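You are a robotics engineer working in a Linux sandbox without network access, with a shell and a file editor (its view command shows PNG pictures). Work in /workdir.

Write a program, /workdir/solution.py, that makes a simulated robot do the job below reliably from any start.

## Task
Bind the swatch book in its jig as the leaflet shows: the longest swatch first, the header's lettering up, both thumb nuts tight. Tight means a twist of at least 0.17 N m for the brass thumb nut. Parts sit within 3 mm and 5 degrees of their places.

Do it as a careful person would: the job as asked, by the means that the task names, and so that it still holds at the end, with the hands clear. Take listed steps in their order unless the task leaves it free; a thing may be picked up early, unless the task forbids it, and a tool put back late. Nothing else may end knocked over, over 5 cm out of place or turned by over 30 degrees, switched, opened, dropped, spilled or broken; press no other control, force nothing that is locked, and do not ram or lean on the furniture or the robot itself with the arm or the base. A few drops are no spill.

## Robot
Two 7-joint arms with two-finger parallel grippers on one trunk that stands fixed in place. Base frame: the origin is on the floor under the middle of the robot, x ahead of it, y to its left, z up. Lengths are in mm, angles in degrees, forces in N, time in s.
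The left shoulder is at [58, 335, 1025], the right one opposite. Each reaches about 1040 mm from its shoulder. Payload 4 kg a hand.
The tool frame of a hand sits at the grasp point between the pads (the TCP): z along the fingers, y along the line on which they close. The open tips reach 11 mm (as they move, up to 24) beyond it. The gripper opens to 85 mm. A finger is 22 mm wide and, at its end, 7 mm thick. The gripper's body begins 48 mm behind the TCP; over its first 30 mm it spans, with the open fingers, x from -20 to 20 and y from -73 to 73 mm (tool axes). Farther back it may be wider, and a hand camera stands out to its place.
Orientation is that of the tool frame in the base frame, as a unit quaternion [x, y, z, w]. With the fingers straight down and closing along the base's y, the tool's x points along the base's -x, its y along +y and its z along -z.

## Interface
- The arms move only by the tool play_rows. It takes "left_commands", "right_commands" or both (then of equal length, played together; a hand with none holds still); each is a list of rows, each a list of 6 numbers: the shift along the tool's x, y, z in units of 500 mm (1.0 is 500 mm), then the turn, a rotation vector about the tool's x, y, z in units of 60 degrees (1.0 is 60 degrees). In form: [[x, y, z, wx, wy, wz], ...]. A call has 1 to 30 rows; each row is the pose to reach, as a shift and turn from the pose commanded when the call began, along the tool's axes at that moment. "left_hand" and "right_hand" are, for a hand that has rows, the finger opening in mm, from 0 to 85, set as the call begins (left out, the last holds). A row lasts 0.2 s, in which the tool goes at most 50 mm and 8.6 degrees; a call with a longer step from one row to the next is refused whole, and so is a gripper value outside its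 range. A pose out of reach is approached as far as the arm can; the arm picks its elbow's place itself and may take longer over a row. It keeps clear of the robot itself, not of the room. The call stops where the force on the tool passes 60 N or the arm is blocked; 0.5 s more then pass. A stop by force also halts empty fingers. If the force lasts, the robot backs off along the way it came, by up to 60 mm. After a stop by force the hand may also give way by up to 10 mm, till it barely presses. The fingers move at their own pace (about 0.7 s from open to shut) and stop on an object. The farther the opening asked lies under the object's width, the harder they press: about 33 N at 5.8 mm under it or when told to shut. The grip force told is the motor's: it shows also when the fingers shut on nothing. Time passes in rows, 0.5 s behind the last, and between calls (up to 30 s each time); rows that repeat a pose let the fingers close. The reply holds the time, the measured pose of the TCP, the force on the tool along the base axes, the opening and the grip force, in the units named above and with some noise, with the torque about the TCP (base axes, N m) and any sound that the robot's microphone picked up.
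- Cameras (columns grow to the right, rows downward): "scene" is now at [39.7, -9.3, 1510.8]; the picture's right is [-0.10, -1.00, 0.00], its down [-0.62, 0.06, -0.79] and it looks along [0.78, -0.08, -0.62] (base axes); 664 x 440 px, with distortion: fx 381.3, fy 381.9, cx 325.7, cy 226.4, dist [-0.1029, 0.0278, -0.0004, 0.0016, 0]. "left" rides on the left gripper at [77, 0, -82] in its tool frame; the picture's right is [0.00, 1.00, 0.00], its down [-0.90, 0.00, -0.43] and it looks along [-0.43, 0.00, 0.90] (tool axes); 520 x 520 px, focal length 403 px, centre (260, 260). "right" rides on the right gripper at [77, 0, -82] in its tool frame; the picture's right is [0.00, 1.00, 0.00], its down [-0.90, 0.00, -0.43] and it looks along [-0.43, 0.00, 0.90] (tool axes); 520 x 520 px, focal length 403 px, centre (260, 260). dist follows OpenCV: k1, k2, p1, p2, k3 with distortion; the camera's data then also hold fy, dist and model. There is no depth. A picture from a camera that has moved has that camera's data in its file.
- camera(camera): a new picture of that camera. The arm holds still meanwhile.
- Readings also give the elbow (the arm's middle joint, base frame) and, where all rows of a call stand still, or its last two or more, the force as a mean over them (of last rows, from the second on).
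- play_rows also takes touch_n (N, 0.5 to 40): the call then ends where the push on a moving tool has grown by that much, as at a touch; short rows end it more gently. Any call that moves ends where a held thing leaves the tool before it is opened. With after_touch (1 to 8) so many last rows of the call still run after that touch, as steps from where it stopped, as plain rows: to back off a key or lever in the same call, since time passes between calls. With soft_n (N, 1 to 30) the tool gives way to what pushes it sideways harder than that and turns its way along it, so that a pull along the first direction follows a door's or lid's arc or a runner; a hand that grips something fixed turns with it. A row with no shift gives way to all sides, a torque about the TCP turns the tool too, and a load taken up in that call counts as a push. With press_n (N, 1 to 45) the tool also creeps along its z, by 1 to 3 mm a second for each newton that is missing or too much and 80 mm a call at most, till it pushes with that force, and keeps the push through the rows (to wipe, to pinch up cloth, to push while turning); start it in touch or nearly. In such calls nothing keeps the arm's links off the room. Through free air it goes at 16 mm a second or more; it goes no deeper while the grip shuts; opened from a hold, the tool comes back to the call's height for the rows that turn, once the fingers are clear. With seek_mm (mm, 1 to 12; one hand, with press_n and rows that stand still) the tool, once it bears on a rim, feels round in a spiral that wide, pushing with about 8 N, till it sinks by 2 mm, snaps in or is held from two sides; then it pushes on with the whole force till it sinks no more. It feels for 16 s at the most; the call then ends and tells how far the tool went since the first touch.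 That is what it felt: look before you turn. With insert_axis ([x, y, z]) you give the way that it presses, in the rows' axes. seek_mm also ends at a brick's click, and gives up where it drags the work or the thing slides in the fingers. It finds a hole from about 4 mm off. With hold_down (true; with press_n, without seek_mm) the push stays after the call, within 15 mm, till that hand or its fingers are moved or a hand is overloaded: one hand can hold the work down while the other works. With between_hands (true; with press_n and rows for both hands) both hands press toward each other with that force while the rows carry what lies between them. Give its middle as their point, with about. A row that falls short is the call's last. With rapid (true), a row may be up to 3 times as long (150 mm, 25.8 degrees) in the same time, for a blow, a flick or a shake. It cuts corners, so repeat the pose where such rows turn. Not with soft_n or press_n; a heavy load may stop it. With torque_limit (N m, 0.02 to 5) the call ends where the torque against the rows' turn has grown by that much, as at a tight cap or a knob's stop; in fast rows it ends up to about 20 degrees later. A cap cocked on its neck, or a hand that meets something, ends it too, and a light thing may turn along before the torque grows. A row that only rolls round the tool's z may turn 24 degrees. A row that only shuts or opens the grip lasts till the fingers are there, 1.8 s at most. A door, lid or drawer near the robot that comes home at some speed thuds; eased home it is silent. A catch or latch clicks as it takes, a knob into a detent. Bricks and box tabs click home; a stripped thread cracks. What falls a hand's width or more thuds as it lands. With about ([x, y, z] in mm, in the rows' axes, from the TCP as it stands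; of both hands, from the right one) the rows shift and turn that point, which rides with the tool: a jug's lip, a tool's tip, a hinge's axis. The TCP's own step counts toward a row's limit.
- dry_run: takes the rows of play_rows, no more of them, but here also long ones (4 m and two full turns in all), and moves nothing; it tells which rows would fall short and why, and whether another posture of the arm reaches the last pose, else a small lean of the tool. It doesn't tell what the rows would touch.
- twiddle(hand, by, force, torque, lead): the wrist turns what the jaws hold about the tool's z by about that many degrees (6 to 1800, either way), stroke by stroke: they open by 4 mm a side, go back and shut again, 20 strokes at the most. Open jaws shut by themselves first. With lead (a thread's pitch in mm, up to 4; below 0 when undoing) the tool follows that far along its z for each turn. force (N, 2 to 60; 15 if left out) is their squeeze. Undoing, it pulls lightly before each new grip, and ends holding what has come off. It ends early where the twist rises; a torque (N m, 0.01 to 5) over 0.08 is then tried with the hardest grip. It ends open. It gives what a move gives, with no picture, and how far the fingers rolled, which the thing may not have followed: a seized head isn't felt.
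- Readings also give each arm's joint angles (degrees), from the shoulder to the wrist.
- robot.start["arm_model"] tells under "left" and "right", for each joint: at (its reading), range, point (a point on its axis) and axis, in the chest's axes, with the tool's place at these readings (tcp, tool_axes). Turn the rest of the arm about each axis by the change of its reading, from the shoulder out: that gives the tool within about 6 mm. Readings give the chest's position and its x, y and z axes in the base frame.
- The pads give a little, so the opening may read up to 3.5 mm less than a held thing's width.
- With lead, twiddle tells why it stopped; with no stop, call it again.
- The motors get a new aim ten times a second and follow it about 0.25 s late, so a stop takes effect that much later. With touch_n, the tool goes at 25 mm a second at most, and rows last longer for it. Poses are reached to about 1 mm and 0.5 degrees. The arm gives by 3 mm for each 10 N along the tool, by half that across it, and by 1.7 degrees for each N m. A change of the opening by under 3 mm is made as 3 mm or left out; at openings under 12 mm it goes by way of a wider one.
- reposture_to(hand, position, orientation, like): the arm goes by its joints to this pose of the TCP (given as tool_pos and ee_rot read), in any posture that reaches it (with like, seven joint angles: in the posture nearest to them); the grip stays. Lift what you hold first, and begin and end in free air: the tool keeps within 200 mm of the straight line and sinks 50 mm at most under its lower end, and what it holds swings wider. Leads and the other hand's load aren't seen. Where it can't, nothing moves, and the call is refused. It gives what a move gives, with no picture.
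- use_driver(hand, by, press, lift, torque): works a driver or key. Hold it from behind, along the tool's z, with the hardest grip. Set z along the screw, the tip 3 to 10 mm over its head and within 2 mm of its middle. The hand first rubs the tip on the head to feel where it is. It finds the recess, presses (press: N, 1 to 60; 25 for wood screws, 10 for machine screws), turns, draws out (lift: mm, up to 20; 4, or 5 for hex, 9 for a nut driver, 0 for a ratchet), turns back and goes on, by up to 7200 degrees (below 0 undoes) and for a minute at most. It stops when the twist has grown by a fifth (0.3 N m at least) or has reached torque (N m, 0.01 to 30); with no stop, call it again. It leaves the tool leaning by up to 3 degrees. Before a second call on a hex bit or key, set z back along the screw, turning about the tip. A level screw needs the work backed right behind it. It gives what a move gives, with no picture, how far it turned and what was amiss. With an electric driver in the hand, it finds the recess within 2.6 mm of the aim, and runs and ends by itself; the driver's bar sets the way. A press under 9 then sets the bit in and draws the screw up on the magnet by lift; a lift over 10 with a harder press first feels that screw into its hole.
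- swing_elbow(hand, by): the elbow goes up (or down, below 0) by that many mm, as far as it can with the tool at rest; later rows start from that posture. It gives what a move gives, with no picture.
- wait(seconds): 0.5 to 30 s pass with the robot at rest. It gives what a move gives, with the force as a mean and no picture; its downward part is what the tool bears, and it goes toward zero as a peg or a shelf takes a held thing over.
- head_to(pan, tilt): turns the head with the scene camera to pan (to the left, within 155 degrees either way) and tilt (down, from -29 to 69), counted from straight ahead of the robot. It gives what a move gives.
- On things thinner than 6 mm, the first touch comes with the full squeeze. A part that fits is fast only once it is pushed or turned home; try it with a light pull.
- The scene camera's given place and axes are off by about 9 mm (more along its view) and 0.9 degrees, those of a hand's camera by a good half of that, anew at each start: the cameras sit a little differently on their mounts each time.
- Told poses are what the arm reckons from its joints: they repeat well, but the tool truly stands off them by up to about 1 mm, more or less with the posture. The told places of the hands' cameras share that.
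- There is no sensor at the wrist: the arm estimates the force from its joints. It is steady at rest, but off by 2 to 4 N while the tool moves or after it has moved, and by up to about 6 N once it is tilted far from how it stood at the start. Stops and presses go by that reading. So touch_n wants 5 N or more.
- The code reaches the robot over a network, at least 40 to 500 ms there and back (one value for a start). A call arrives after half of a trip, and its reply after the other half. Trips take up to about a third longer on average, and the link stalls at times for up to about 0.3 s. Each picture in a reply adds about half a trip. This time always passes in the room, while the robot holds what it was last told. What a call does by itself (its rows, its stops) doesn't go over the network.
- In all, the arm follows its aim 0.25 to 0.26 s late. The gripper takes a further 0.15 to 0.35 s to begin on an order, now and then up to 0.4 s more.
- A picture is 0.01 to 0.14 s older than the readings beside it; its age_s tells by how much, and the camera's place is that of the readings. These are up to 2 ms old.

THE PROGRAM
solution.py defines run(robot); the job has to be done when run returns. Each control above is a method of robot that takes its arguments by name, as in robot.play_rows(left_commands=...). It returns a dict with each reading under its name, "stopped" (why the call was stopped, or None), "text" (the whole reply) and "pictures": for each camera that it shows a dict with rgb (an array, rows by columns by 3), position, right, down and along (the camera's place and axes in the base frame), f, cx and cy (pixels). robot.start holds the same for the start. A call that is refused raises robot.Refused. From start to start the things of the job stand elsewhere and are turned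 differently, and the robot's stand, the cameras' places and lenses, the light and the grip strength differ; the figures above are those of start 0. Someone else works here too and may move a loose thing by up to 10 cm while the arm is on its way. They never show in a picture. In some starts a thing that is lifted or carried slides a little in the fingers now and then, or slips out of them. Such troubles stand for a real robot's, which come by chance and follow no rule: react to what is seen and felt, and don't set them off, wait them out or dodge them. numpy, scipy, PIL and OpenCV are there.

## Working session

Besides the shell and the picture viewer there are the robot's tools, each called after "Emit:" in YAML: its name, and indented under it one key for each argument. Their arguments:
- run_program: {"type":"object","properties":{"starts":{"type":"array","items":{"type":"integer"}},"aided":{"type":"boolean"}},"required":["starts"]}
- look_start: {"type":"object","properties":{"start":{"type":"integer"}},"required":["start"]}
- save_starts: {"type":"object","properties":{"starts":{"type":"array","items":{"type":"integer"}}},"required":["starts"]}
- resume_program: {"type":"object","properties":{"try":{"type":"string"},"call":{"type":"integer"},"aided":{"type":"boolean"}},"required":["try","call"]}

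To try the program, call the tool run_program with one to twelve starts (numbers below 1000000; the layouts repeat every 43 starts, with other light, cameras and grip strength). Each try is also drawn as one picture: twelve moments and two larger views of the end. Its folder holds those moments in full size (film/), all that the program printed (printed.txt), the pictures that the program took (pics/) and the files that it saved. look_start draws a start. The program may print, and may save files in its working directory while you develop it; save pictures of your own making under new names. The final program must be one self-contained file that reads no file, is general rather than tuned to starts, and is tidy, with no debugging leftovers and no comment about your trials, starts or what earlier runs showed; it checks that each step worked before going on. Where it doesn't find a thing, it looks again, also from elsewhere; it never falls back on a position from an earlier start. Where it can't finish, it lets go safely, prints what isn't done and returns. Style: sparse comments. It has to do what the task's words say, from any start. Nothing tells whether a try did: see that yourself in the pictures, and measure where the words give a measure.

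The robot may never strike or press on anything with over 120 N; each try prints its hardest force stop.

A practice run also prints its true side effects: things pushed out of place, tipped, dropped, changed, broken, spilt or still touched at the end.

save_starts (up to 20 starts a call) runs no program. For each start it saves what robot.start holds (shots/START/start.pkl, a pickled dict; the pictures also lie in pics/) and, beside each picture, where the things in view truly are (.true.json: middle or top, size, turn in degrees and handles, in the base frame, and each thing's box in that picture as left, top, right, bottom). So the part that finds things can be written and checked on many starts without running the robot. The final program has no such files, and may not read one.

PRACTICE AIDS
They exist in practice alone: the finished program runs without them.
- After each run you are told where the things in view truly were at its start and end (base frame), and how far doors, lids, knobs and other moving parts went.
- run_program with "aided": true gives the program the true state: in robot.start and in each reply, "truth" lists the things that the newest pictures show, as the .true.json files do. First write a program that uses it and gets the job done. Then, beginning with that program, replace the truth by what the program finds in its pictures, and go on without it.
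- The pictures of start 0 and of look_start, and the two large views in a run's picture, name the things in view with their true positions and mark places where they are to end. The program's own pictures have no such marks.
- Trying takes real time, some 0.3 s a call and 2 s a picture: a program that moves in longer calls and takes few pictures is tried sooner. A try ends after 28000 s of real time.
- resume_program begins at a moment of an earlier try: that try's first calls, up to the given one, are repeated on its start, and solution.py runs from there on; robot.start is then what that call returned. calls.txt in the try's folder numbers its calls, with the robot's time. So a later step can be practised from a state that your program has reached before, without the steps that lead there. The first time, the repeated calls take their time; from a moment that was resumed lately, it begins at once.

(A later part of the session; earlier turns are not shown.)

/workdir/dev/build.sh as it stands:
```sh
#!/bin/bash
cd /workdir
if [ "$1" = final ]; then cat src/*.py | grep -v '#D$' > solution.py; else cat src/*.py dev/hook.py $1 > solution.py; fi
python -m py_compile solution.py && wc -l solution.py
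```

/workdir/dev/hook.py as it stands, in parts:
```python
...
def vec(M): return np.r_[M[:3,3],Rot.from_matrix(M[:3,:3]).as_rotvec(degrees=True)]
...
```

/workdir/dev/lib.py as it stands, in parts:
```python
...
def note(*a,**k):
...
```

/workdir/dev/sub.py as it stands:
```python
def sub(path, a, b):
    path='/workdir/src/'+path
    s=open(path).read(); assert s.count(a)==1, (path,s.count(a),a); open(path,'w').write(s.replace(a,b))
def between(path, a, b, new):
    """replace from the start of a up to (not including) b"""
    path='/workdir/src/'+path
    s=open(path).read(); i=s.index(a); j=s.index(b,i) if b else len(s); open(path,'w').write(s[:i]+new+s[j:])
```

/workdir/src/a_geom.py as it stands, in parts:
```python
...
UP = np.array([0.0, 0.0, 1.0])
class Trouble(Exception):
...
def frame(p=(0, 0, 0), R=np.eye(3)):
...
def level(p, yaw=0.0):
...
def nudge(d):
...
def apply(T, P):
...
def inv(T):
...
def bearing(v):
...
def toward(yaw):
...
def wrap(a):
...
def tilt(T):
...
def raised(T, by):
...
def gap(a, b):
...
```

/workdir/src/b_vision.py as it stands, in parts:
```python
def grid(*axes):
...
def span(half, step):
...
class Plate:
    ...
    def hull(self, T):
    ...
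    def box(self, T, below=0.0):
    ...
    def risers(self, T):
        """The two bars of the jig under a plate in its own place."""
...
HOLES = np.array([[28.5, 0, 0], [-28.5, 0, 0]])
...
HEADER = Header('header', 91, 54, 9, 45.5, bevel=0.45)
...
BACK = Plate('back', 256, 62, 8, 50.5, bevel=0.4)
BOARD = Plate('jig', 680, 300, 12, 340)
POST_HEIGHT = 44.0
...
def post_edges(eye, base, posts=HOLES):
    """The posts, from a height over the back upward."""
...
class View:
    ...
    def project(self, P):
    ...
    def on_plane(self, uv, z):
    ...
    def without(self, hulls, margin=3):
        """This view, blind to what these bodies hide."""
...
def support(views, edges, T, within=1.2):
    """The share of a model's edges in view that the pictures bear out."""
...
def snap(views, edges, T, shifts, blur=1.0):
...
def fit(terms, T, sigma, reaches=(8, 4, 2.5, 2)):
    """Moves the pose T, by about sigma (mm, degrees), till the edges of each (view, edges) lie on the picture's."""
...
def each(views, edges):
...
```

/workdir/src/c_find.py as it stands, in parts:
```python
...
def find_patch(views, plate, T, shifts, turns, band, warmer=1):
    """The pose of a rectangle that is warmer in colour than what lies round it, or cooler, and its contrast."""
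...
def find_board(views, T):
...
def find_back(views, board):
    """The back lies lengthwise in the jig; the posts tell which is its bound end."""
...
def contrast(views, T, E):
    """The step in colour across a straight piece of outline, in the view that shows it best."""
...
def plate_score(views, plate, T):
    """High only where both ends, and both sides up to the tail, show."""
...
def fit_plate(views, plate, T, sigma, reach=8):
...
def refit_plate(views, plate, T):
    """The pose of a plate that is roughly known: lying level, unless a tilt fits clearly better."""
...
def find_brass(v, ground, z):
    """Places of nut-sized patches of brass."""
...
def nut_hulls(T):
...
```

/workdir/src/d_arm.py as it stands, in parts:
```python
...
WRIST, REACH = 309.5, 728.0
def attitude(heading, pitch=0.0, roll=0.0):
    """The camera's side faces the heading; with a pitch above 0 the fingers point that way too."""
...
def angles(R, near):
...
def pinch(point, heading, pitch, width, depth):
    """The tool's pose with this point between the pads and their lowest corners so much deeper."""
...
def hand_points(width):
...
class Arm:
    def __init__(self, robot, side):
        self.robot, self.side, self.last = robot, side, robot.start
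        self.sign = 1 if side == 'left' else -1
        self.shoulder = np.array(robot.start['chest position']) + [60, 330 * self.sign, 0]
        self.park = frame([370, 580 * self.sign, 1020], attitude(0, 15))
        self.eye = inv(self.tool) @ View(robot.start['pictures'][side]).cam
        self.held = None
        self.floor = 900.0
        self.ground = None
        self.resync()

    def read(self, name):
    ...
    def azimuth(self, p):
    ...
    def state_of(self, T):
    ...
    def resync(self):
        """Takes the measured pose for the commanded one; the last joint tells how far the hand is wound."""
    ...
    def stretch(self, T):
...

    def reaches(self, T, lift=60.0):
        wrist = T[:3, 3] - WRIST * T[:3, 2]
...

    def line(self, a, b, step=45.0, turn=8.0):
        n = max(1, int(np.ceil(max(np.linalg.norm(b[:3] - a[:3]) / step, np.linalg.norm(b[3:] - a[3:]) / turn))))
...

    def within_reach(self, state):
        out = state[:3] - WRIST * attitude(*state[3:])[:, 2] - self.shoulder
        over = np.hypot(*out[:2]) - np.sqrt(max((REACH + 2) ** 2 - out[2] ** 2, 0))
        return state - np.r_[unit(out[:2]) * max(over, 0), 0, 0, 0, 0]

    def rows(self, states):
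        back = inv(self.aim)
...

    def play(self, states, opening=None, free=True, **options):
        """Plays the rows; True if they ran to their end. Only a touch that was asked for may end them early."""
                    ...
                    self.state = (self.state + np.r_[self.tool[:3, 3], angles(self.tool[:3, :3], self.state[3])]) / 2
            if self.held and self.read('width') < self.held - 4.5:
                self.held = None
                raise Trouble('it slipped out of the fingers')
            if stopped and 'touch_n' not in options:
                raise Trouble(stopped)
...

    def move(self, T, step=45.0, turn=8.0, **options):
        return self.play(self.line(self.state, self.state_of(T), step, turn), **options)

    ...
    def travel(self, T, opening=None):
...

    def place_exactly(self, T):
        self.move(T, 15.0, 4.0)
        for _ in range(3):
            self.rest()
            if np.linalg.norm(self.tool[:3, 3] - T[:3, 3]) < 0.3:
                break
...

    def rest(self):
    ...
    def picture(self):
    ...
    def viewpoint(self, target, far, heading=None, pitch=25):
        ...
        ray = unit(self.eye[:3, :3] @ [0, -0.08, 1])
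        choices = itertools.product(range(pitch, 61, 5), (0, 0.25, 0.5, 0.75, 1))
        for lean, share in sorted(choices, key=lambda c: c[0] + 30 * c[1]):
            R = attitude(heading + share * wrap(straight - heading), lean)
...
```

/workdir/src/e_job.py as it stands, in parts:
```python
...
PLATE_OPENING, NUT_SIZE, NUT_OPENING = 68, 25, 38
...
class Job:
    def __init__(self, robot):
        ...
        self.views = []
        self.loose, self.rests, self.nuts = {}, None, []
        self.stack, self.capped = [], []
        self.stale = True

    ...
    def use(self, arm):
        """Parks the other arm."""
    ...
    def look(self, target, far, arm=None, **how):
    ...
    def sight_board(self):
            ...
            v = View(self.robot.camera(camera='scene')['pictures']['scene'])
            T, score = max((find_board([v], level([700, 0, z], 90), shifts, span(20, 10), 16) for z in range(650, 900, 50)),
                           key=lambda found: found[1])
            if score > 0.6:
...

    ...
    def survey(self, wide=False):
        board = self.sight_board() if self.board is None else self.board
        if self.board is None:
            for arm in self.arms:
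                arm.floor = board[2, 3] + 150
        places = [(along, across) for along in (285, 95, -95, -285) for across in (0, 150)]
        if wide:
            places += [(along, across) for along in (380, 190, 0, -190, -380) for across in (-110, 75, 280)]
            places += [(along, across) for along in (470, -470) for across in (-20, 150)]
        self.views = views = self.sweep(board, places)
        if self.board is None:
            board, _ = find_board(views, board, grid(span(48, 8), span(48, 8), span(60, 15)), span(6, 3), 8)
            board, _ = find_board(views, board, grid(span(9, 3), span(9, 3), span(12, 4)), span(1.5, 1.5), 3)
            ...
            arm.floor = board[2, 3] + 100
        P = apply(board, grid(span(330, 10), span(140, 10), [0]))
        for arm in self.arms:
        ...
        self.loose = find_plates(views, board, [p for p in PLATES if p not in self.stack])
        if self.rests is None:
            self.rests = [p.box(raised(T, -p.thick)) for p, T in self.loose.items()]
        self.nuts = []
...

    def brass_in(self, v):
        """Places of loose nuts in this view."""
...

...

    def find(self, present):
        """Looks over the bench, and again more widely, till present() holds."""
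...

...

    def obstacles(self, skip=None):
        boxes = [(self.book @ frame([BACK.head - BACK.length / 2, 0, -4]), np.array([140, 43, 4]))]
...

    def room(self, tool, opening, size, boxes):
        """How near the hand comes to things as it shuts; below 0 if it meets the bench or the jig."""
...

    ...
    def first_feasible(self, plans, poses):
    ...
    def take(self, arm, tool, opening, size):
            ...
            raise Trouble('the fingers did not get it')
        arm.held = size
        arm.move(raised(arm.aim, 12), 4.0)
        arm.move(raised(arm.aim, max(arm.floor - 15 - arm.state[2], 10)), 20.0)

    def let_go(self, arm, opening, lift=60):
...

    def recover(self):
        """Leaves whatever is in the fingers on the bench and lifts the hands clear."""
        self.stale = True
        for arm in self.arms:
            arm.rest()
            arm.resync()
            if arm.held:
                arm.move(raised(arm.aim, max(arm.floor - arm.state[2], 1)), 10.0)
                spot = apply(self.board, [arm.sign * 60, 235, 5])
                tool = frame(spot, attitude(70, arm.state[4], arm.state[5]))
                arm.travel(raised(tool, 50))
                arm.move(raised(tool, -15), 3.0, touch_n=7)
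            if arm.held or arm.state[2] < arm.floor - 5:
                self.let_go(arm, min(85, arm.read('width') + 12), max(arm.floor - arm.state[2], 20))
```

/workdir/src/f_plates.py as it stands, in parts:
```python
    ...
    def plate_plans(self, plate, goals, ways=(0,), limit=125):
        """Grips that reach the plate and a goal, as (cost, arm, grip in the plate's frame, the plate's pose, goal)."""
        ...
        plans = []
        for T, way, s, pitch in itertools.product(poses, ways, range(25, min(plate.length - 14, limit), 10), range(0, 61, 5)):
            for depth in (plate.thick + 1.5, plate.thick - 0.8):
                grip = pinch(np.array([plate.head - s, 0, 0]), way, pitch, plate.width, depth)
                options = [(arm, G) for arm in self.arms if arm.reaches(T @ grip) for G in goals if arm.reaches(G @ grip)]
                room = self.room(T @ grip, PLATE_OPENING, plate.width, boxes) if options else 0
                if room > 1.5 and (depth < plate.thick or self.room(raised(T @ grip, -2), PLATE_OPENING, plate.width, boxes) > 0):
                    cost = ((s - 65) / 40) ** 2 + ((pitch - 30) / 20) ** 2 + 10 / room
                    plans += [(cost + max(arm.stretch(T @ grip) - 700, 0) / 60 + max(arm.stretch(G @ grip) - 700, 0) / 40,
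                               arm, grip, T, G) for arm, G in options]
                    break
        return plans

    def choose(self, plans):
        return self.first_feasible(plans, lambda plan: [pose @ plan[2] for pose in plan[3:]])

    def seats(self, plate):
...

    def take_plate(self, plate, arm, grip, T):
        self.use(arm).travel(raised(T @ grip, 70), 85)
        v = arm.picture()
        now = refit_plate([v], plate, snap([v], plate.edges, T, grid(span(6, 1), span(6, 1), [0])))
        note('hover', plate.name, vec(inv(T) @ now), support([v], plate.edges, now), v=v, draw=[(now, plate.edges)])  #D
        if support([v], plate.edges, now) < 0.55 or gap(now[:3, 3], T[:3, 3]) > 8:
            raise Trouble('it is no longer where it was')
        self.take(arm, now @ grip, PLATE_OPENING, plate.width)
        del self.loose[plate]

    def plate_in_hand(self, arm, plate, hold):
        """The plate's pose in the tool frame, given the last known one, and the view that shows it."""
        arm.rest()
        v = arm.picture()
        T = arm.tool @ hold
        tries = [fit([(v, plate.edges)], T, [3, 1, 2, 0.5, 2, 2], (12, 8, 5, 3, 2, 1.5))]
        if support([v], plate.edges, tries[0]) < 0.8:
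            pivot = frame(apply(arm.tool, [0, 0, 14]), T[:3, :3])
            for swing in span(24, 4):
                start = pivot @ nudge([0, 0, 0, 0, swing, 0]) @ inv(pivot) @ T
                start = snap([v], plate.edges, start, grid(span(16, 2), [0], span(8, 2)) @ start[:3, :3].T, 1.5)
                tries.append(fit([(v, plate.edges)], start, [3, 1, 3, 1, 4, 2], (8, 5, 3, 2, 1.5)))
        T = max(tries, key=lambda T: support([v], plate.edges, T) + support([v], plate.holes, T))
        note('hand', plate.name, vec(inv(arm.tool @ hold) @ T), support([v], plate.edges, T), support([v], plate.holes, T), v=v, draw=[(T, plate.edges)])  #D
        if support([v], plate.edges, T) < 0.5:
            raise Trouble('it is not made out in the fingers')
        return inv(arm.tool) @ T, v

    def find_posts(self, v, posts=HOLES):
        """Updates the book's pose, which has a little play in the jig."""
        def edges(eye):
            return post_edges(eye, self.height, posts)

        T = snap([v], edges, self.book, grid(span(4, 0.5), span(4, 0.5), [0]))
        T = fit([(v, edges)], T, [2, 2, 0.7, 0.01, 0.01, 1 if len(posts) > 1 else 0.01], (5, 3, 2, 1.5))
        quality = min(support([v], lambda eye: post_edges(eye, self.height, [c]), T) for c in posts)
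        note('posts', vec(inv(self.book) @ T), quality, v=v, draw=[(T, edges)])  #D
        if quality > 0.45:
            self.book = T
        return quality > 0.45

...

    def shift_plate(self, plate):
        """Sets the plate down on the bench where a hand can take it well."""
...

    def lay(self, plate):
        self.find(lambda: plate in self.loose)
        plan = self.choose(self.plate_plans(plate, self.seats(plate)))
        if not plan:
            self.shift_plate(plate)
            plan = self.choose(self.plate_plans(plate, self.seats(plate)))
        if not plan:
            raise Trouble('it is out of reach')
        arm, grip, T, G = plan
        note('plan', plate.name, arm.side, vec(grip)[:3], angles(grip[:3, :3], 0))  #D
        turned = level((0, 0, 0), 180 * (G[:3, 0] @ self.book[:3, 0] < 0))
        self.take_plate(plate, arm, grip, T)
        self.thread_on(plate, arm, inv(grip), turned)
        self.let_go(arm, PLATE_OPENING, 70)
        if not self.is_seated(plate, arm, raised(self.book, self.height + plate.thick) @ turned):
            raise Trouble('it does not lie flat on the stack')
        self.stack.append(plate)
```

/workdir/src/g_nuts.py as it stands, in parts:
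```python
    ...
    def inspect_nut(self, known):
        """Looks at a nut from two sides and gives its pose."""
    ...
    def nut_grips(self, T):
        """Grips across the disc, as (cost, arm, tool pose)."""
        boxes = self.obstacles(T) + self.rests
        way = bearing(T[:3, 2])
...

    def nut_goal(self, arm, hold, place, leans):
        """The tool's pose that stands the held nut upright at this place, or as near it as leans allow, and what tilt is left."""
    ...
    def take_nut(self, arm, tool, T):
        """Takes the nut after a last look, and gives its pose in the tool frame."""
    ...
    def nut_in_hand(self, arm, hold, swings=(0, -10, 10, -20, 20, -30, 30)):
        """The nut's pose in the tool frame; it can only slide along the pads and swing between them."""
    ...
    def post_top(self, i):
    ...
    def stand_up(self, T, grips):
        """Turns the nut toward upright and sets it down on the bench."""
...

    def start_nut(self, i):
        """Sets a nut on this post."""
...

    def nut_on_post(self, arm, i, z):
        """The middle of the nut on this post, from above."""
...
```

```bash
cd /workdir/dev && python - <<'EOF'
from sub import *
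sub('d_arm.py',"self.park = frame([370, 580 * self.sign, 1020], attitude(0, 15))","self.park = frame([500, 600 * self.sign, 1030], attitude(30 * self.sign))")
sub('d_arm.py',"        self.held = None\n        self.floor","        self.held = self.taken_at = None\n        self.floor")
between('d_arm.py','    def reaches','    def line','''    def overreach(self, wrist):
        """How much too far from the shoulder the wrist is on the level; below 0, how much too near."""
        rise = wrist[2] - self.shoulder[2]
        near = max(110 + np.sqrt(max(314 ** 2 - (406 - rise) ** 2, 0)), 280)
        out = gap(wrist, self.shoulder)
        return out - min(max(out, near), np.sqrt(max(REACH ** 2 - rise ** 2, 0)))

    def reaches(self, T, lift=60.0):
        wrist = T[:3, 3] - WRIST * T[:3, 2]
        wound = wrap(bearing(T[:3, 0] - T[:3, 2] * T[2, 0] / min(T[2, 2], -0.1)) - self.azimuth(wrist))
        return abs(wound) < 150 and wrist[0] > 230 and not self.overreach(wrist) and not self.overreach(wrist + lift * UP)

''')
between('d_arm.py','    def within_reach','    def rows','''    def within_reach(self, state):
        wrist = state[:3] - WRIST * attitude(*state[3:])[:, 2]
        over = self.overreach(wrist)
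        return state - np.r_[toward(self.azimuth(wrist)) * (over - np.clip(over, -2, 2)), 0, 0, 0]

''')
sub('d_arm.py',"""            if self.held and self.read('width') < self.held - 4.5:
                self.held = None
                raise Trouble('it slipped out of the fingers')
""","""            if self.held and not self.holds():
                raise Trouble('it slipped out of the fingers')
""")
sub('d_arm.py',"    def move(self, T,","""    def holds(self):
        if self.held and self.read('width') < self.held - 4.5:
            self.held = None
        return self.held is not None

    def move(self, T,""")
sub('d_arm.py',"""        choices = itertools.product(range(pitch, 61, 5), (0, 0.25, 0.5, 0.75, 1))
        for lean, share in sorted(choices, key=lambda c: c[0] + 30 * c[1]):""","""        choices = itertools.product(range(-15, 61, 5), (0, 0.25, 0.5, 0.75, 1))
        for lean, share in sorted(choices, key=lambda c: abs(c[0] - pitch) + 30 * c[1]):""")
sub('d_arm.py',"""    def place_exactly(self, T):
        self.move(T, 15.0, 4.0)
        for _ in range(3):
            self.rest()
            if np.linalg.norm(self.tool[:3, 3] - T[:3, 3]) < 0.3:""","""    def place_exactly(self, T):
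        self.move(T, 15.0, 4.0)
        for _ in range(4):
            self.rest()
            if gap(self.tool[:3, 3], T[:3, 3]) < 0.25:""")

sub('e_job.py',"find_board([v], level([700, 0, z], 90), shifts, span(20, 10), 16) for z in range(650, 900, 50)),\n                           key",
 "find_patch([v], BOARD, level([700, 0, z], 90), shifts, span(20, 10), 16)\n                            for z in range(650, 900, 50)), key")
between('e_job.py',"        if self.board is None:\n            board, _ = find_board","        P = apply(board, grid(span(330",'''        if self.board is None:
            board = find_board(views, board)
            self.book = None if board is None else find_back(views, board)
            if self.book is None:
                raise Trouble('the jig with the back in it was not made out')
            for arm in self.arms:
                arm.floor = board[2, 3] + 100
            self.inspect_book()
            self.board = board = raised(board, self.book[2, 3] - BACK.thick - board[2, 3])
''')
sub('e_job.py',"self.rests = [p.box(raised(T, -p.thick)) for p, T in self.loose.items()]","self.risers = [bar for p, T in self.loose.items() for bar in p.risers(T)]")
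sub('e_job.py',"if self.rests is None:","if self.risers is None:")
sub('e_job.py',"self.loose, self.rests, self.nuts = {}, None, []","self.loose, self.risers, self.nuts = {}, None, []")
between('e_job.py',"    def brass_in","    def find(",'''    def find_posts(self, views, posts=HOLES, within=4):
        """Updates the book's pose, which has a little play in the jig. Its height takes two views."""
        def edges(eye):
            return post_edges(eye, self.height, posts)

        deep = 3 * (len(views) - 1)
        T = snap(views, edges, self.book, grid(span(within, within / 8), span(within, within / 8), span(deep, 1)))
        T = fit(each(views, edges), T, [2, 2, deep + 0.1, 0.01, 0.01, 1 if len(posts) > 1 else 0.01], (5, 3, 2, 1.5))
        quality = min(support(views, lambda eye: post_edges(eye, self.height, [c]), T) for c in posts)
        note('posts', vec(inv(self.book) @ T), T[2, 3], quality, v=views[-1], draw=[(T, edges)])  #D
        if quality > 0.45:
            self.book = T
        return quality > 0.45

    def inspect_book(self):
        targets = apply(self.book, [[0, -30, 30], [0, 40, 30]])
        views = self.look(targets[0], 170)
        if views:
            views += self.look(targets[1], 170, views[0].arm)
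        if not (views and (self.find_posts(views) or self.find_posts(views, within=16))):
            raise Trouble('the posts were not made out')

    def brass_in(self, v):
        """Places of loose nuts in this view."""
        hulls = [h for i in self.capped for z in (9, 16) for h in nut_hulls(self.book @ frame(HOLES[i] + (self.height + z) * UP))]
        hulls += [p.hull(T) for p, T in self.loose.items()]
        places = []
        for p in find_brass(v.without(hulls), v.arm.ground, self.board[2, 3] + 8):
            ray = (v.on_plane(v.project(p), self.board[2, 3] + z) for z in range(60, -4, -1))
            places.append(next((q for q in ray if q[2] < self.ground_under(q) + 10.5), p))
        return [p for p in places if np.all(abs(apply(inv(self.board), p)[:2]) < [520, 400])]

    def ground_under(self, p):
        boxes = [BOARD.box(self.board)] + self.layers()
        tops = [T[2, 3] + half[2] for T, half in boxes if np.all(abs(apply(inv(T), p))[:2] < half[:2] + 3)]
        return max(tops, default=self.board[2, 3] - BOARD.thick)

''')
between('e_job.py',"    def obstacles","    def room",'''    def layers(self):
        tops = np.cumsum([0] + [p.thick for p in self.stack])
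        return [p.box(raised(self.book, z)) for p, z in zip([BACK] + self.stack, tops)]

    def obstacles(self, skip=None):
        boxes = self.layers() + self.risers + [(BACK.box(self.book)[0], np.array([140, 43, 4]))]
        boxes += [(self.book @ frame(c + POST_HEIGHT / 2 * UP), np.array([3, 3, POST_HEIGHT / 2]), 3) for c in HOLES]
        boxes += [(self.book @ frame(HOLES[i] + (self.height + 10) * UP), np.array([12.5, 12.5, 10]), 12.5) for i in self.capped]
        boxes += [p.box(T) for p, T in self.loose.items() if p is not skip]
        boxes += [(T @ frame(-UP), np.array([14, 14, 9]), 14) for T in self.nuts if T is not skip]
        return boxes

''')
sub('e_job.py',"        arm.held = size\n","        arm.held, arm.taken_at = size, tool\n")
between('e_job.py',"    def recover",None,'''    def recover(self):
        """Puts back whatever is in the fingers and lifts the hands clear."""
        self.stale = True
        for arm in self.arms:
            arm.rest()
            arm.resync()
            if arm.holds():
                arm.move(raised(arm.aim, max(arm.floor - arm.state[2], 1)), 6.0)
                arm.travel(raised(arm.taken_at, 120))
                arm.move(raised(arm.taken_at, 1), 4.0, touch_n=7)
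            if arm.held or arm.state[2] < arm.floor - 5:
                self.let_go(arm, min(85, arm.read('width') + 12), max(arm.floor - arm.state[2], 20))

''')

between('f_plates.py',"        for T, way, s, pitch in","    def choose",'''        for T, way, s, pitch in itertools.product(poses, ways, range(25, min(plate.length - 14, limit), 10), range(0, 61, 5)):
            for under in (5, 1.5, -0.8):
                grip = pinch(np.array([plate.head - s, 0, 0]), way, pitch, plate.width, plate.thick + under)
                options = [(arm, G) for arm in self.arms if arm.reaches(T @ grip) for G in goals if arm.reaches(G @ grip)]
                room = self.room(T @ grip, PLATE_OPENING, plate.width, boxes) if options else 0
                if room > 1.5 and (under < 0 or self.room(raised(T @ grip, -2), PLATE_OPENING, plate.width, boxes) > 0):
                    cost = ((s - 33 - plate.length / 4) / 40) ** 2 + ((pitch - 30) / 20) ** 2 + 10 / room - under / 4
                    plans += [(cost + max(arm.stretch(T @ grip) - 700, 0) / 60 + max(arm.stretch(G @ grip) - 700, 0) / 40,
                               arm, grip, T, G) for arm, G in options]
                    break
        return plans

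''')
between('f_plates.py',"    def take_plate","    def shift_plate",'''    def take_plate(self, plate, arm, grip, T):
        self.use(arm).travel(raised(T @ grip, 70), 85)
        v = arm.picture()
        now = refit_plate([v], plate, snap([v], plate.rough, T, grid(span(6, 1), span(6, 1), [0])))
        note('hover', plate.name, vec(inv(T) @ now), support([v], plate.edges, now), v=v, draw=[(now, plate.edges)])  #D
        if support([v], plate.rough, now) < 0.55 or gap(now[:3, 3], T[:3, 3]) > 8:
            raise Trouble('it is no longer where it was')
        if plate is HEADER and support([v], plate.marks, now) < 0.4:
            raise Trouble('its lettering is not up')
        self.take(arm, now @ grip, PLATE_OPENING, plate.width)
        del self.loose[plate]

    def plate_in_hand(self, arm, plate, hold):
        """The plate's pose in the tool frame, given the last known one, and the view that shows it."""
        def quality(T):
            return support([v], plate.edges, T)

        arm.rest()
        v = arm.picture()
        known = arm.tool @ hold
        tries = [fit_plate([v], plate, known, [3, 1, 2, 0.5, 2, 2], reach) for reach in (2, 12)]
        if max(map(quality, tries)) < 0.86:
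            pivot = frame(apply(arm.tool, [0, 0, 14]), known[:3, :3])
            for swing in span(24, 3):
                start = pivot @ nudge([0, 0, 0, 0, swing, 0]) @ inv(pivot) @ known
                start = snap([v], plate.edges, start, grid(span(12, 1), [0], span(8, 2)) @ start[:3, :3].T)
                tries.append(fit_plate([v], plate, start, [3, 1, 3, 1, 4, 2], 3))
        T = max(tries, key=lambda T: quality(T) - tilt(inv(known) @ T) / 200)
        note('hand', plate.name, vec(inv(known) @ T), quality(T), support([v], plate.marks, T), v=v, draw=[(T, plate.edges)])  #D
        if quality(T) < 0.5:
            raise Trouble('it is not made out in the fingers')
        return inv(arm.tool) @ T, v

    def thread_on(self, plate, arm, hold, turned):
        """Brings the holes over the posts and lowers the plate till the finger tips are just above the stack."""
        def tool_for(z, shift=(0, 0, 0)):
            return frame(shift) @ raised(self.book, z + plate.thick) @ turned @ inv(hold)

        for attempt in range(5):
            side = self.book[:3, 1] * np.sign(self.book[:3, 1] @ (arm.shoulder - self.book[:3, 3]))
            ahead = (self.book @ turned)[:3, 0]
            lead = apply(inv(hold), [0, 0, 20])[0] - HOLES[1, 0]
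            shift = side * (44 + 4 * attempt) - ahead * max(lead + 35, 10)
            if attempt == 0:
                arm.travel(tool_for(POST_HEIGHT + 16, shift))
            else:
                arm.move(tool_for(POST_HEIGHT + 16, shift), 20.0, 4.0)
            hold, v = self.plate_in_hand(arm, plate, hold)
            if not self.find_posts([v.without([plate.hull(arm.tool @ hold)], 4)], within=4 + 2 * attempt):
                continue
            arm.move(tool_for(POST_HEIGHT + 12), 15.0, 4.0)
            hold, _ = self.plate_in_hand(arm, plate, hold)
            arm.place_exactly(tool_for(POST_HEIGHT + 3))
            note('over', vec(inv(tool_for(POST_HEIGHT + 3)) @ arm.tool), arm.read('contact_force'))  #D
            arm.move(tool_for(POST_HEIGHT - 8), 1.5, free=False, touch_n=7)
            hold, _ = self.plate_in_hand(arm, plate, hold)
            holes = apply(inv(self.book) @ arm.tool @ hold, HOLES - plate.thick * UP)
            note('entered', holes, arm.read('contact_force'))  #D
            if holes[:, 2].max() < POST_HEIGHT - 3.5:
                tips = apply(inv(self.book) @ arm.tool, hand_points(plate.width))[:, 2].min()
                end = raised(arm.aim, self.height + 1.5 - min(tips, holes[:, 2].min()))
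                arm.move(end, 4.0, free=False, touch_n=10)
                note('lowered', vec(inv(end) @ arm.tool), arm.read('contact_force'))  #D
                return
            arm.move(raised(arm.aim, POST_HEIGHT + 16 - holes[:, 2].min()), 5.0)
        raise Trouble('the holes did not go over the posts')

    def is_seated(self, plate, views):
        G = raised(self.book, self.height + plate.thick)
        T = max((fit_plate(views, plate, G @ frame(s), [1, 1, 1.5, 0.3, 0.5, 0.5], 2)
                 for s in grid(span(2, 1), span(2, 1), [0])), key=lambda T: support(views, plate.edges, T))
        off = inv(G) @ T
        note('seated', plate.name, vec(off), support(views, plate.edges, T), support(views, plate.marks, T), v=views[0], draw=[(T, plate.edges)])  #D
        return (support(views, plate.edges, T) > 0.6 and plate_score(views, plate, T, 0.0) > 0.04
                and gap(off[:3, 3], (0, 0)) < 5 and abs(off[2, 3]) < 3.5 and tilt(T) < 2)

    def press_home(self, plate):
        """Pushes a plate that hangs on the posts down, with a finger on each side of them."""
        G = raised(self.book, self.height + plate.thick)
        tools = [G @ pinch(0 * UP, way, pitch, 30, -1) for way in (0, 180) for pitch in range(20, 51, 5)]
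        plans = [(k, arm, tool) for k, tool in enumerate(tools) for arm in self.arms if arm.reaches(tool)]
        for arm, tool in filter(None, [self.first_feasible(plans, lambda plan: plan[2:])]):
            arm.travel(raised(tool, 60), 30)
            arm.move(tool, 4.0, touch_n=10)
            arm.move(raised(tool, 60), 10.0)

''')
between('f_plates.py',"    def lay(",None,'''    def lay(self, plate):
        if self.stale:
            self.survey()
        if plate not in self.lifted or not self.lies_on_posts(plate):
            self.carry_to_book(plate)
        self.loose.pop(plate, None)
        self.stack.append(plate)

    def lies_on_posts(self, plate):
        """For a plate that has left the fingers: whether it is in its place, if need be after a push."""
        if plate in self.loose and gap(self.loose[plate][:3, 3], self.book[:3, 3]) > 4:
            return False
        self.inspect_book()
        for push in (False, True):
            if push:
                self.press_home(plate)
            views = self.look(apply(self.book, [(plate.head + plate.tail) / 2, 0, self.height]), 240)
            if views and self.is_seated(plate, views):
                return True
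        return False

    def carry_to_book(self, plate):
        self.find(lambda: plate in self.loose)
        plan = self.choose(self.plate_plans(plate, self.seats(plate)))
        if not plan:
            self.shift_plate(plate)
            plan = self.choose(self.plate_plans(plate, self.seats(plate)))
        if not plan:
            raise Trouble('it is out of reach')
        arm, grip, T, G = plan
        note('plan', plate.name, arm.side, vec(grip)[:3], angles(grip[:3, :3], 0))  #D
        self.take_plate(plate, arm, grip, T)
        self.lifted.add(plate)
        self.thread_on(plate, arm, inv(grip), level((0, 0, 0), 180 * (G[:3, 0] @ self.book[:3, 0] < 0)))
        self.let_go(arm, PLATE_OPENING, 70)
        arm.rest()
        if not self.is_seated(plate, [arm.picture()]):
            raise Trouble('it does not lie flat on the stack')

''')
sub('f_plates.py',"""support(views, plate.edges, T) > 0.6 and plate_score(views, plate, T, 0.0) > 0.04
                and gap(off[:3, 3], (0, 0)) < 5 and abs(off[2, 3]) < 3.5 and tilt(T) < 2)""","""support(views, plate.edges, T) > 0.6 and gap(off[:3, 3], (0, 0)) < 5 and abs(off[2, 3]) < 3.5
                and tilt(T) < 2)""")
sub('e_job.py',"self.stack, self.capped = [], []","self.stack, self.capped, self.lifted = [], [], set()")
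EOF
```

```text
(no output)
```

```bash
cd /workdir/dev && python - <<'EOF'
from sub import *
sub('f_plates.py',"""            if views and self.is_seated(plate, views):
                return True""","""            if views and self.is_seated(plate, views) and contrast(views, self.seats(plate)[0], plate.sides[2]) > 0.05:
                return True""")
sub('g_nuts.py',"boxes = self.obstacles(T) + self.rests","boxes = self.obstacles(T)")
between('g_nuts.py',"    def start_nut","    def nut_on_post",'''    def fetch_nut(self, i):
        """Takes a nut so that the camera will look down its bore; gives the arm and the nut's pose in the tool frame."""
        for _ in range(8):
            self.find(lambda: self.nuts)
            T = self.inspect_nut(min(self.nuts, key=lambda n: gap(n[:3, 3], self.post_top(i))))
            if T is None:
                continue
            for k in set(range(2)) - set(self.capped):
                if gap(T[:3, 3], self.post_top(k)) < 4:
                    self.nuts = [n for n in self.nuts if n is not T]
                    self.capped.append(k)
                    raise Trouble('a nut has fallen onto a post')
            grips, plans = self.nut_grips(T), []
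            for cost, arm, tool in grips:
                goal, left = self.nut_goal(arm, inv(tool) @ T, self.post_top(i) + 4 * UP, (20, 50))
                if left < 1:
                    plans.append((cost + ((angles(goal[:3, :3], 0)[1] - 36) / 8) ** 2, arm, tool, goal))
            plan = self.first_feasible(plans, lambda plan: plan[2:])
            if plan:
                arm, tool, goal = plan
                note('nut plan', arm.side, arm.state_of(tool), arm.state_of(goal))  #D
                return arm, self.take_nut(arm, tool, T)
            self.stand_up(T, grips)
        raise Trouble('no nut could be taken')

    def start_nut(self, i):
        """Sets a nut on this post."""
        def tool_for(z, shift=(0, 0, 0)):
            tool, left = self.nut_goal(arm, hold, self.post_top(i) + (z + 9) * UP, (5, 58))
            if left > 3:
                raise Trouble('the nut has turned in the fingers')
            return frame(shift) @ tool

        def sunk():
            arm.rest()
            return self.post_top(i)[2] + 9 - (arm.tool @ hold)[2, 3]

        arm, hold = self.fetch_nut(i)
        for attempt in range(5):
            views = []
            for side in (-42, 42):
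                back = -toward(angles(tool_for(0)[:3, :3], 0)[0] + side) * (33 + 3 * attempt)
                arm.move(tool_for(12, back), 15.0, 4.0) if attempt or views else arm.travel(tool_for(12, back))
                hold, v = self.nut_in_hand(arm, hold)
                views.append(v.without(nut_hulls(arm.tool @ hold), 4))
            if not self.find_posts(views, HOLES[i:i + 1], 4 + 2 * attempt):
                continue
            arm.move(tool_for(7), 15.0, 4.0)
            hold, _ = self.nut_in_hand(arm, hold)
            arm.place_exactly(tool_for(1.5))
            note('nut over', (arm.tool @ hold)[:3, 3] - self.post_top(i), arm.state[3:])  #D
            arm.move(tool_for(-3), 1.0, free=False)
            middle = arm.state
            for radius in (0.9, 1.4, 1.9, 2.4):
                if sunk() > 2:
                    break
                note('wiggle', radius, self.post_top(i)[2] + 9 - (arm.tool @ hold)[2, 3])  #D
                ring = [middle + np.r_[radius * toward(a), 0, 0, 0] for a in range(0, 361, 30)]
                arm.play(ring + [middle], free=False)
            arm.move(tool_for(-6), 1.0, free=False)
            depth = sunk()
            slid = inv(hold) @ self.nut_in_hand(arm, hold, [0])[0]
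            note('nut down', depth, slid[:3, 3], arm.read('contact_force'))  #D
            if depth - max(slid[2, 3] - 1, 0) > 3.2:
                self.let_go(arm, NUT_OPENING, 30)
                self.capped.append(i)
                return
            arm.move(raised(arm.aim, 12), 4.0)
        raise Trouble('the nut did not go onto the post')

''')
EOF
cd /workdir && dev/build.sh
```

```text
1465 solution.py
```

```bash
cd /workdir/dev && python - <<'EOF'
from sub import *
sub('g_nuts.py',"""            hold, _ = self.nut_in_hand(arm, hold)
            arm.place_exactly(tool_for(1.5))""","""            if np.linalg.norm(slid()) > 1.2:
                continue
            arm.place_exactly(tool_for(1.5))""")
sub('g_nuts.py',"""            depth = sunk()
            slid = inv(hold) @ self.nut_in_hand(arm, hold, [0])[0]
            note('nut down', depth, slid[:3, 3], arm.read('contact_force'))  #D
            if depth - max(slid[2, 3] - 1, 0) > 3.2:""","""            note('nut down', sunk(), arm.read('contact_force'))  #D
            if sunk() - max(slid()[2] - 1, 0) > 3.2:""")
sub('g_nuts.py',"""        arm, hold = self.fetch_nut(i)
""","""        def slid():
            return (inv(hold) @ self.nut_in_hand(arm, hold, [0])[0])[:3, 3]

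        arm, hold = self.fetch_nut(i)
""")
EOF
cd /workdir && dev/build.sh
```

```text
1467 solution.py
```

Emit:
run_program:
  starts: [1,2,3,8,18,19]
  aided: true

```text
start 1: the program ran to its end; ended at 1124 s after 609 calls; force stops 0; side effects: none; picture: runs/013_start1/film.png
truly, at the start (base frame, mm): blue linen swatch middle [650.0, 195.0, 763.0], turned 180.0 degrees; cream linen swatch middle [650.0, -265.0, 763.0], turned 180.0 degrees; red linen swatch middle [650.0, 105.0, 763.0], turned 180.0 degrees; yellow linen swatch middle [650.0, -355.0, 763.0], turned 180.0 degrees; walnut header middle [570.0, -30.0, 764.0], turned -90.0 degrees; brass thumb nut middle [535.0, 121.0, 759.0], turned -32.0 degrees; brass thumb nut middle [744.0, -333.0, 759.0], turned -142.0 degrees; binding jig middle [650.0, -80.0, 750.0], turned -90.0 degrees; swatch book back middle [680.0, -80.0, 778.0], turned -90.0 degrees
truly, at the end (base frame, mm): blue linen swatch middle [680.0, -71.0, 763.0], turned -89.0 degrees; cream linen swatch middle [680.0, -54.0, 769.0], turned -89.0 degrees; red linen swatch middle [680.0, -37.0, 775.0], turned -89.0 degrees; yellow linen swatch middle [679.0, -19.0, 781.0], turned -89.0 degrees; walnut header middle [679.0, -5.0, 788.0], turned -89.0 degrees; brass thumb nut middle [679.0, 24.0, 800.0], turned 132.0 degrees; brass thumb nut middle [679.0, -33.0, 800.0], turned -158.0 degrees; seat foam middle [830.0, 600.0, 772.0]; bare seat pad middle [830.0, 600.0, 747.0], turned -94.0 degrees
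The swatch book is bound and both nuts are tight.

start 2: the program ran to its end; ended at 873 s after 661 calls; force stops 0; side effects: none; picture: runs/013_start2/film.png
truly, at the start (base frame, mm): blue linen swatch middle [650.0, 145.0, 763.0], turned -180.0 degrees; cream linen swatch middle [650.0, -315.0, 763.0], turned -180.0 degrees; red linen swatch middle [650.0, 55.0, 763.0], turned -180.0 degrees; yellow linen swatch middle [650.0, -405.0, 763.0], turned -180.0 degrees; walnut header middle [570.0, -80.0, 764.0], turned -90.0 degrees; brass thumb nut middle [550.0, -153.0, 759.0], turned 86.0 degrees; brass thumb nut middle [536.0, 20.0, 759.0], turned -35.0 degrees; binding jig middle [650.0, -130.0, 750.0], turned -90.0 degrees; swatch book back middle [680.0, -130.0, 778.0], turned -90.0 degrees
truly, at the end (base frame, mm): blue linen swatch middle [562.0, -59.0, 768.0], turned -65.0 degrees; cream linen swatch middle [554.0, -44.0, 774.0], turned -65.0 degrees; red linen swatch middle [546.0, -29.0, 780.0], turned -65.0 degrees; yellow linen swatch middle [538.0, -13.0, 785.0], turned -65.0 degrees; walnut header middle [530.0, -1.0, 793.0], turned -65.0 degrees; brass thumb nut middle [528.0, -125.0, 759.0], turned 148.0 degrees; brass thumb nut middle [516.0, 25.0, 810.0], turned -27.0 degrees; seat foam middle [830.0, 550.0, 772.0]; bare seat pad middle [830.0, 550.0, 747.0], turned -94.0 degrees
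Not done: tighten the outer nut, tighten the inner nut (the nut did not go onto the post).

start 3: the program ran to its end; ended at 1583 s after 784 calls; force stops 0; side effects: none; picture: runs/013_start3/film.png
truly, at the start (base frame, mm): blue linen swatch middle [650.0, 295.0, 763.0], turned 180.0 degrees; cream linen swatch middle [650.0, -165.0, 763.0], turned 180.0 degrees; red linen swatch middle [650.0, 205.0, 763.0], turned 180.0 degrees; yellow linen swatch middle [650.0, -255.0, 763.0], turned 180.0 degrees; walnut header middle [570.0, 70.0, 764.0], turned -90.0 degrees; brass thumb nut middle [489.0, -27.0, 749.0], turned 168.0 degrees; brass thumb nut middle [617.0, -56.0, 759.0], turned 91.0 degrees; binding jig middle [650.0, 20.0, 750.0], turned -90.0 degrees; swatch book back middle [680.0, 20.0, 778.0], turned -90.0 degrees
truly, at the end (base frame, mm): blue linen swatch middle [680.0, 30.0, 763.0], turned -90.0 degrees; cream linen swatch middle [681.0, 47.0, 769.0], turned -90.0 degrees; red linen swatch middle [680.0, 64.0, 775.0], turned -89.0 degrees; yellow linen swatch middle [680.0, 82.0, 781.0], turned -89.0 degrees; walnut header middle [680.0, 96.0, 788.0], turned 90.0 degrees; brass thumb nut middle [488.0, -27.0, 749.0], turned 167.0 degrees; brass thumb nut middle [680.0, 125.0, 800.0], turned -71.0 degrees; seat foam middle [830.0, 700.0, 772.0]; bare seat pad middle [830.0, 700.0, 747.0], turned -94.0 degrees
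Not done: tighten the outer nut, tighten the inner nut (the nut did not come tight).

start 8: the program ran to its end; ended at 18 s after 24 calls; force stops 0; side effects: none; picture: runs/013_start8/film.png
truly, at the start (base frame, mm): blue linen swatch middle [750.0, 295.0, 763.0], turned 180.0 degrees; cream linen swatch middle [750.0, -165.0, 763.0], turned 180.0 degrees; red linen swatch middle [750.0, 205.0, 763.0], turned 180.0 degrees; yellow linen swatch middle [750.0, -255.0, 763.0], turned 180.0 degrees; walnut header middle [670.0, 70.0, 764.0], turned -90.0 degrees; brass thumb nut middle [782.0, -314.0, 759.0], turned 3.0 degrees; brass thumb nut middle [659.0, -38.0, 759.0], turned 38.0 degrees
truly, at the end (base frame, mm): blue linen swatch middle [750.0, 295.0, 763.0], turned 180.0 degrees; cream linen swatch middle [750.0, -165.0, 763.0], turned 180.0 degrees; red linen swatch middle [750.0, 205.0, 763.0], turned 180.0 degrees; yellow linen swatch middle [750.0, -255.0, 763.0], turned 180.0 degrees; walnut header middle [670.0, 70.0, 764.0], turned -90.0 degrees; brass thumb nut middle [782.0, -314.0, 759.0], turned 3.0 degrees; brass thumb nut middle [659.0, -38.0, 759.0], turned 38.0 degrees
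Not done: lay the 225 mm swatch, lay the 190 mm swatch, lay the 155 mm swatch, lay the 120 mm swatch, lay the header, tighten the outer nut, tighten the inner nut (row 1 steps farther than a row can; nothing moved).

start 18: the program ran to its end; ended at 1696 s after 1020 calls; force stops 0; side effects: none; picture: runs/013_start18/film.png
truly, at the start (base frame, mm): blue linen swatch middle [650.0, 245.0, 763.0], turned 180.0 degrees; cream linen swatch middle [650.0, -215.0, 763.0], turned 180.0 degrees; red linen swatch middle [650.0, 155.0, 763.0], turned 180.0 degrees; yellow linen swatch middle [650.0, -305.0, 763.0], turned 180.0 degrees; walnut header middle [570.0, 20.0, 764.0], turned -90.0 degrees; brass thumb nut middle [485.0, -186.0, 752.0], turned 94.0 degrees; brass thumb nut middle [600.0, -385.0, 752.0], turned 179.0 degrees; binding jig middle [650.0, -30.0, 750.0], turned -90.0 degrees; swatch book back middle [680.0, -30.0, 778.0], turned -90.0 degrees
truly, at the end (base frame, mm): blue linen swatch middle [680.0, -19.0, 763.0], turned -89.0 degrees; cream linen swatch middle [680.0, -2.0, 769.0], turned -90.0 degrees; red linen swatch middle [680.0, 16.0, 775.0], turned -89.0 degrees; yellow linen swatch middle [679.0, 34.0, 781.0], turned -90.0 degrees; walnut header middle [680.0, 48.0, 788.0], turned 90.0 degrees; brass thumb nut middle [679.0, 76.0, 800.0], turned -66.0 degrees; brass thumb nut middle [680.0, 19.0, 806.0], turned 61.0 degrees; seat foam middle [830.0, 650.0, 772.0]; bare seat pad middle [830.0, 650.0, 747.0], turned -94.0 degrees
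Not done: tighten the inner nut (no nut could be taken).

start 19: the program ran to its end; ended at 813 s after 538 calls; force stops 0; side effects: sb back was pushed out of place; picture: runs/013_start19/film.png
truly, at the start (base frame, mm): blue linen swatch middle [650.0, 245.0, 763.0], turned -180.0 degrees; cream linen swatch middle [650.0, -215.0, 763.0], turned -180.0 degrees; red linen swatch middle [650.0, 155.0, 763.0], turned -180.0 degrees; yellow linen swatch middle [650.0, -305.0, 763.0], turned -180.0 degrees; walnut header middle [570.0, 20.0, 764.0], turned -90.0 degrees; brass thumb nut middle [657.0, -365.0, 759.0], turned -39.0 degrees; brass thumb nut middle [607.0, -383.0, 752.0], turned -1.0 degrees; binding jig middle [650.0, -30.0, 750.0], turned -90.0 degrees; swatch book back middle [680.0, -30.0, 778.0], turned -90.0 degrees
truly, at the end (base frame, mm): 
Not done: tighten the outer nut, tighten the inner nut (the nut cannot be set upright).
```

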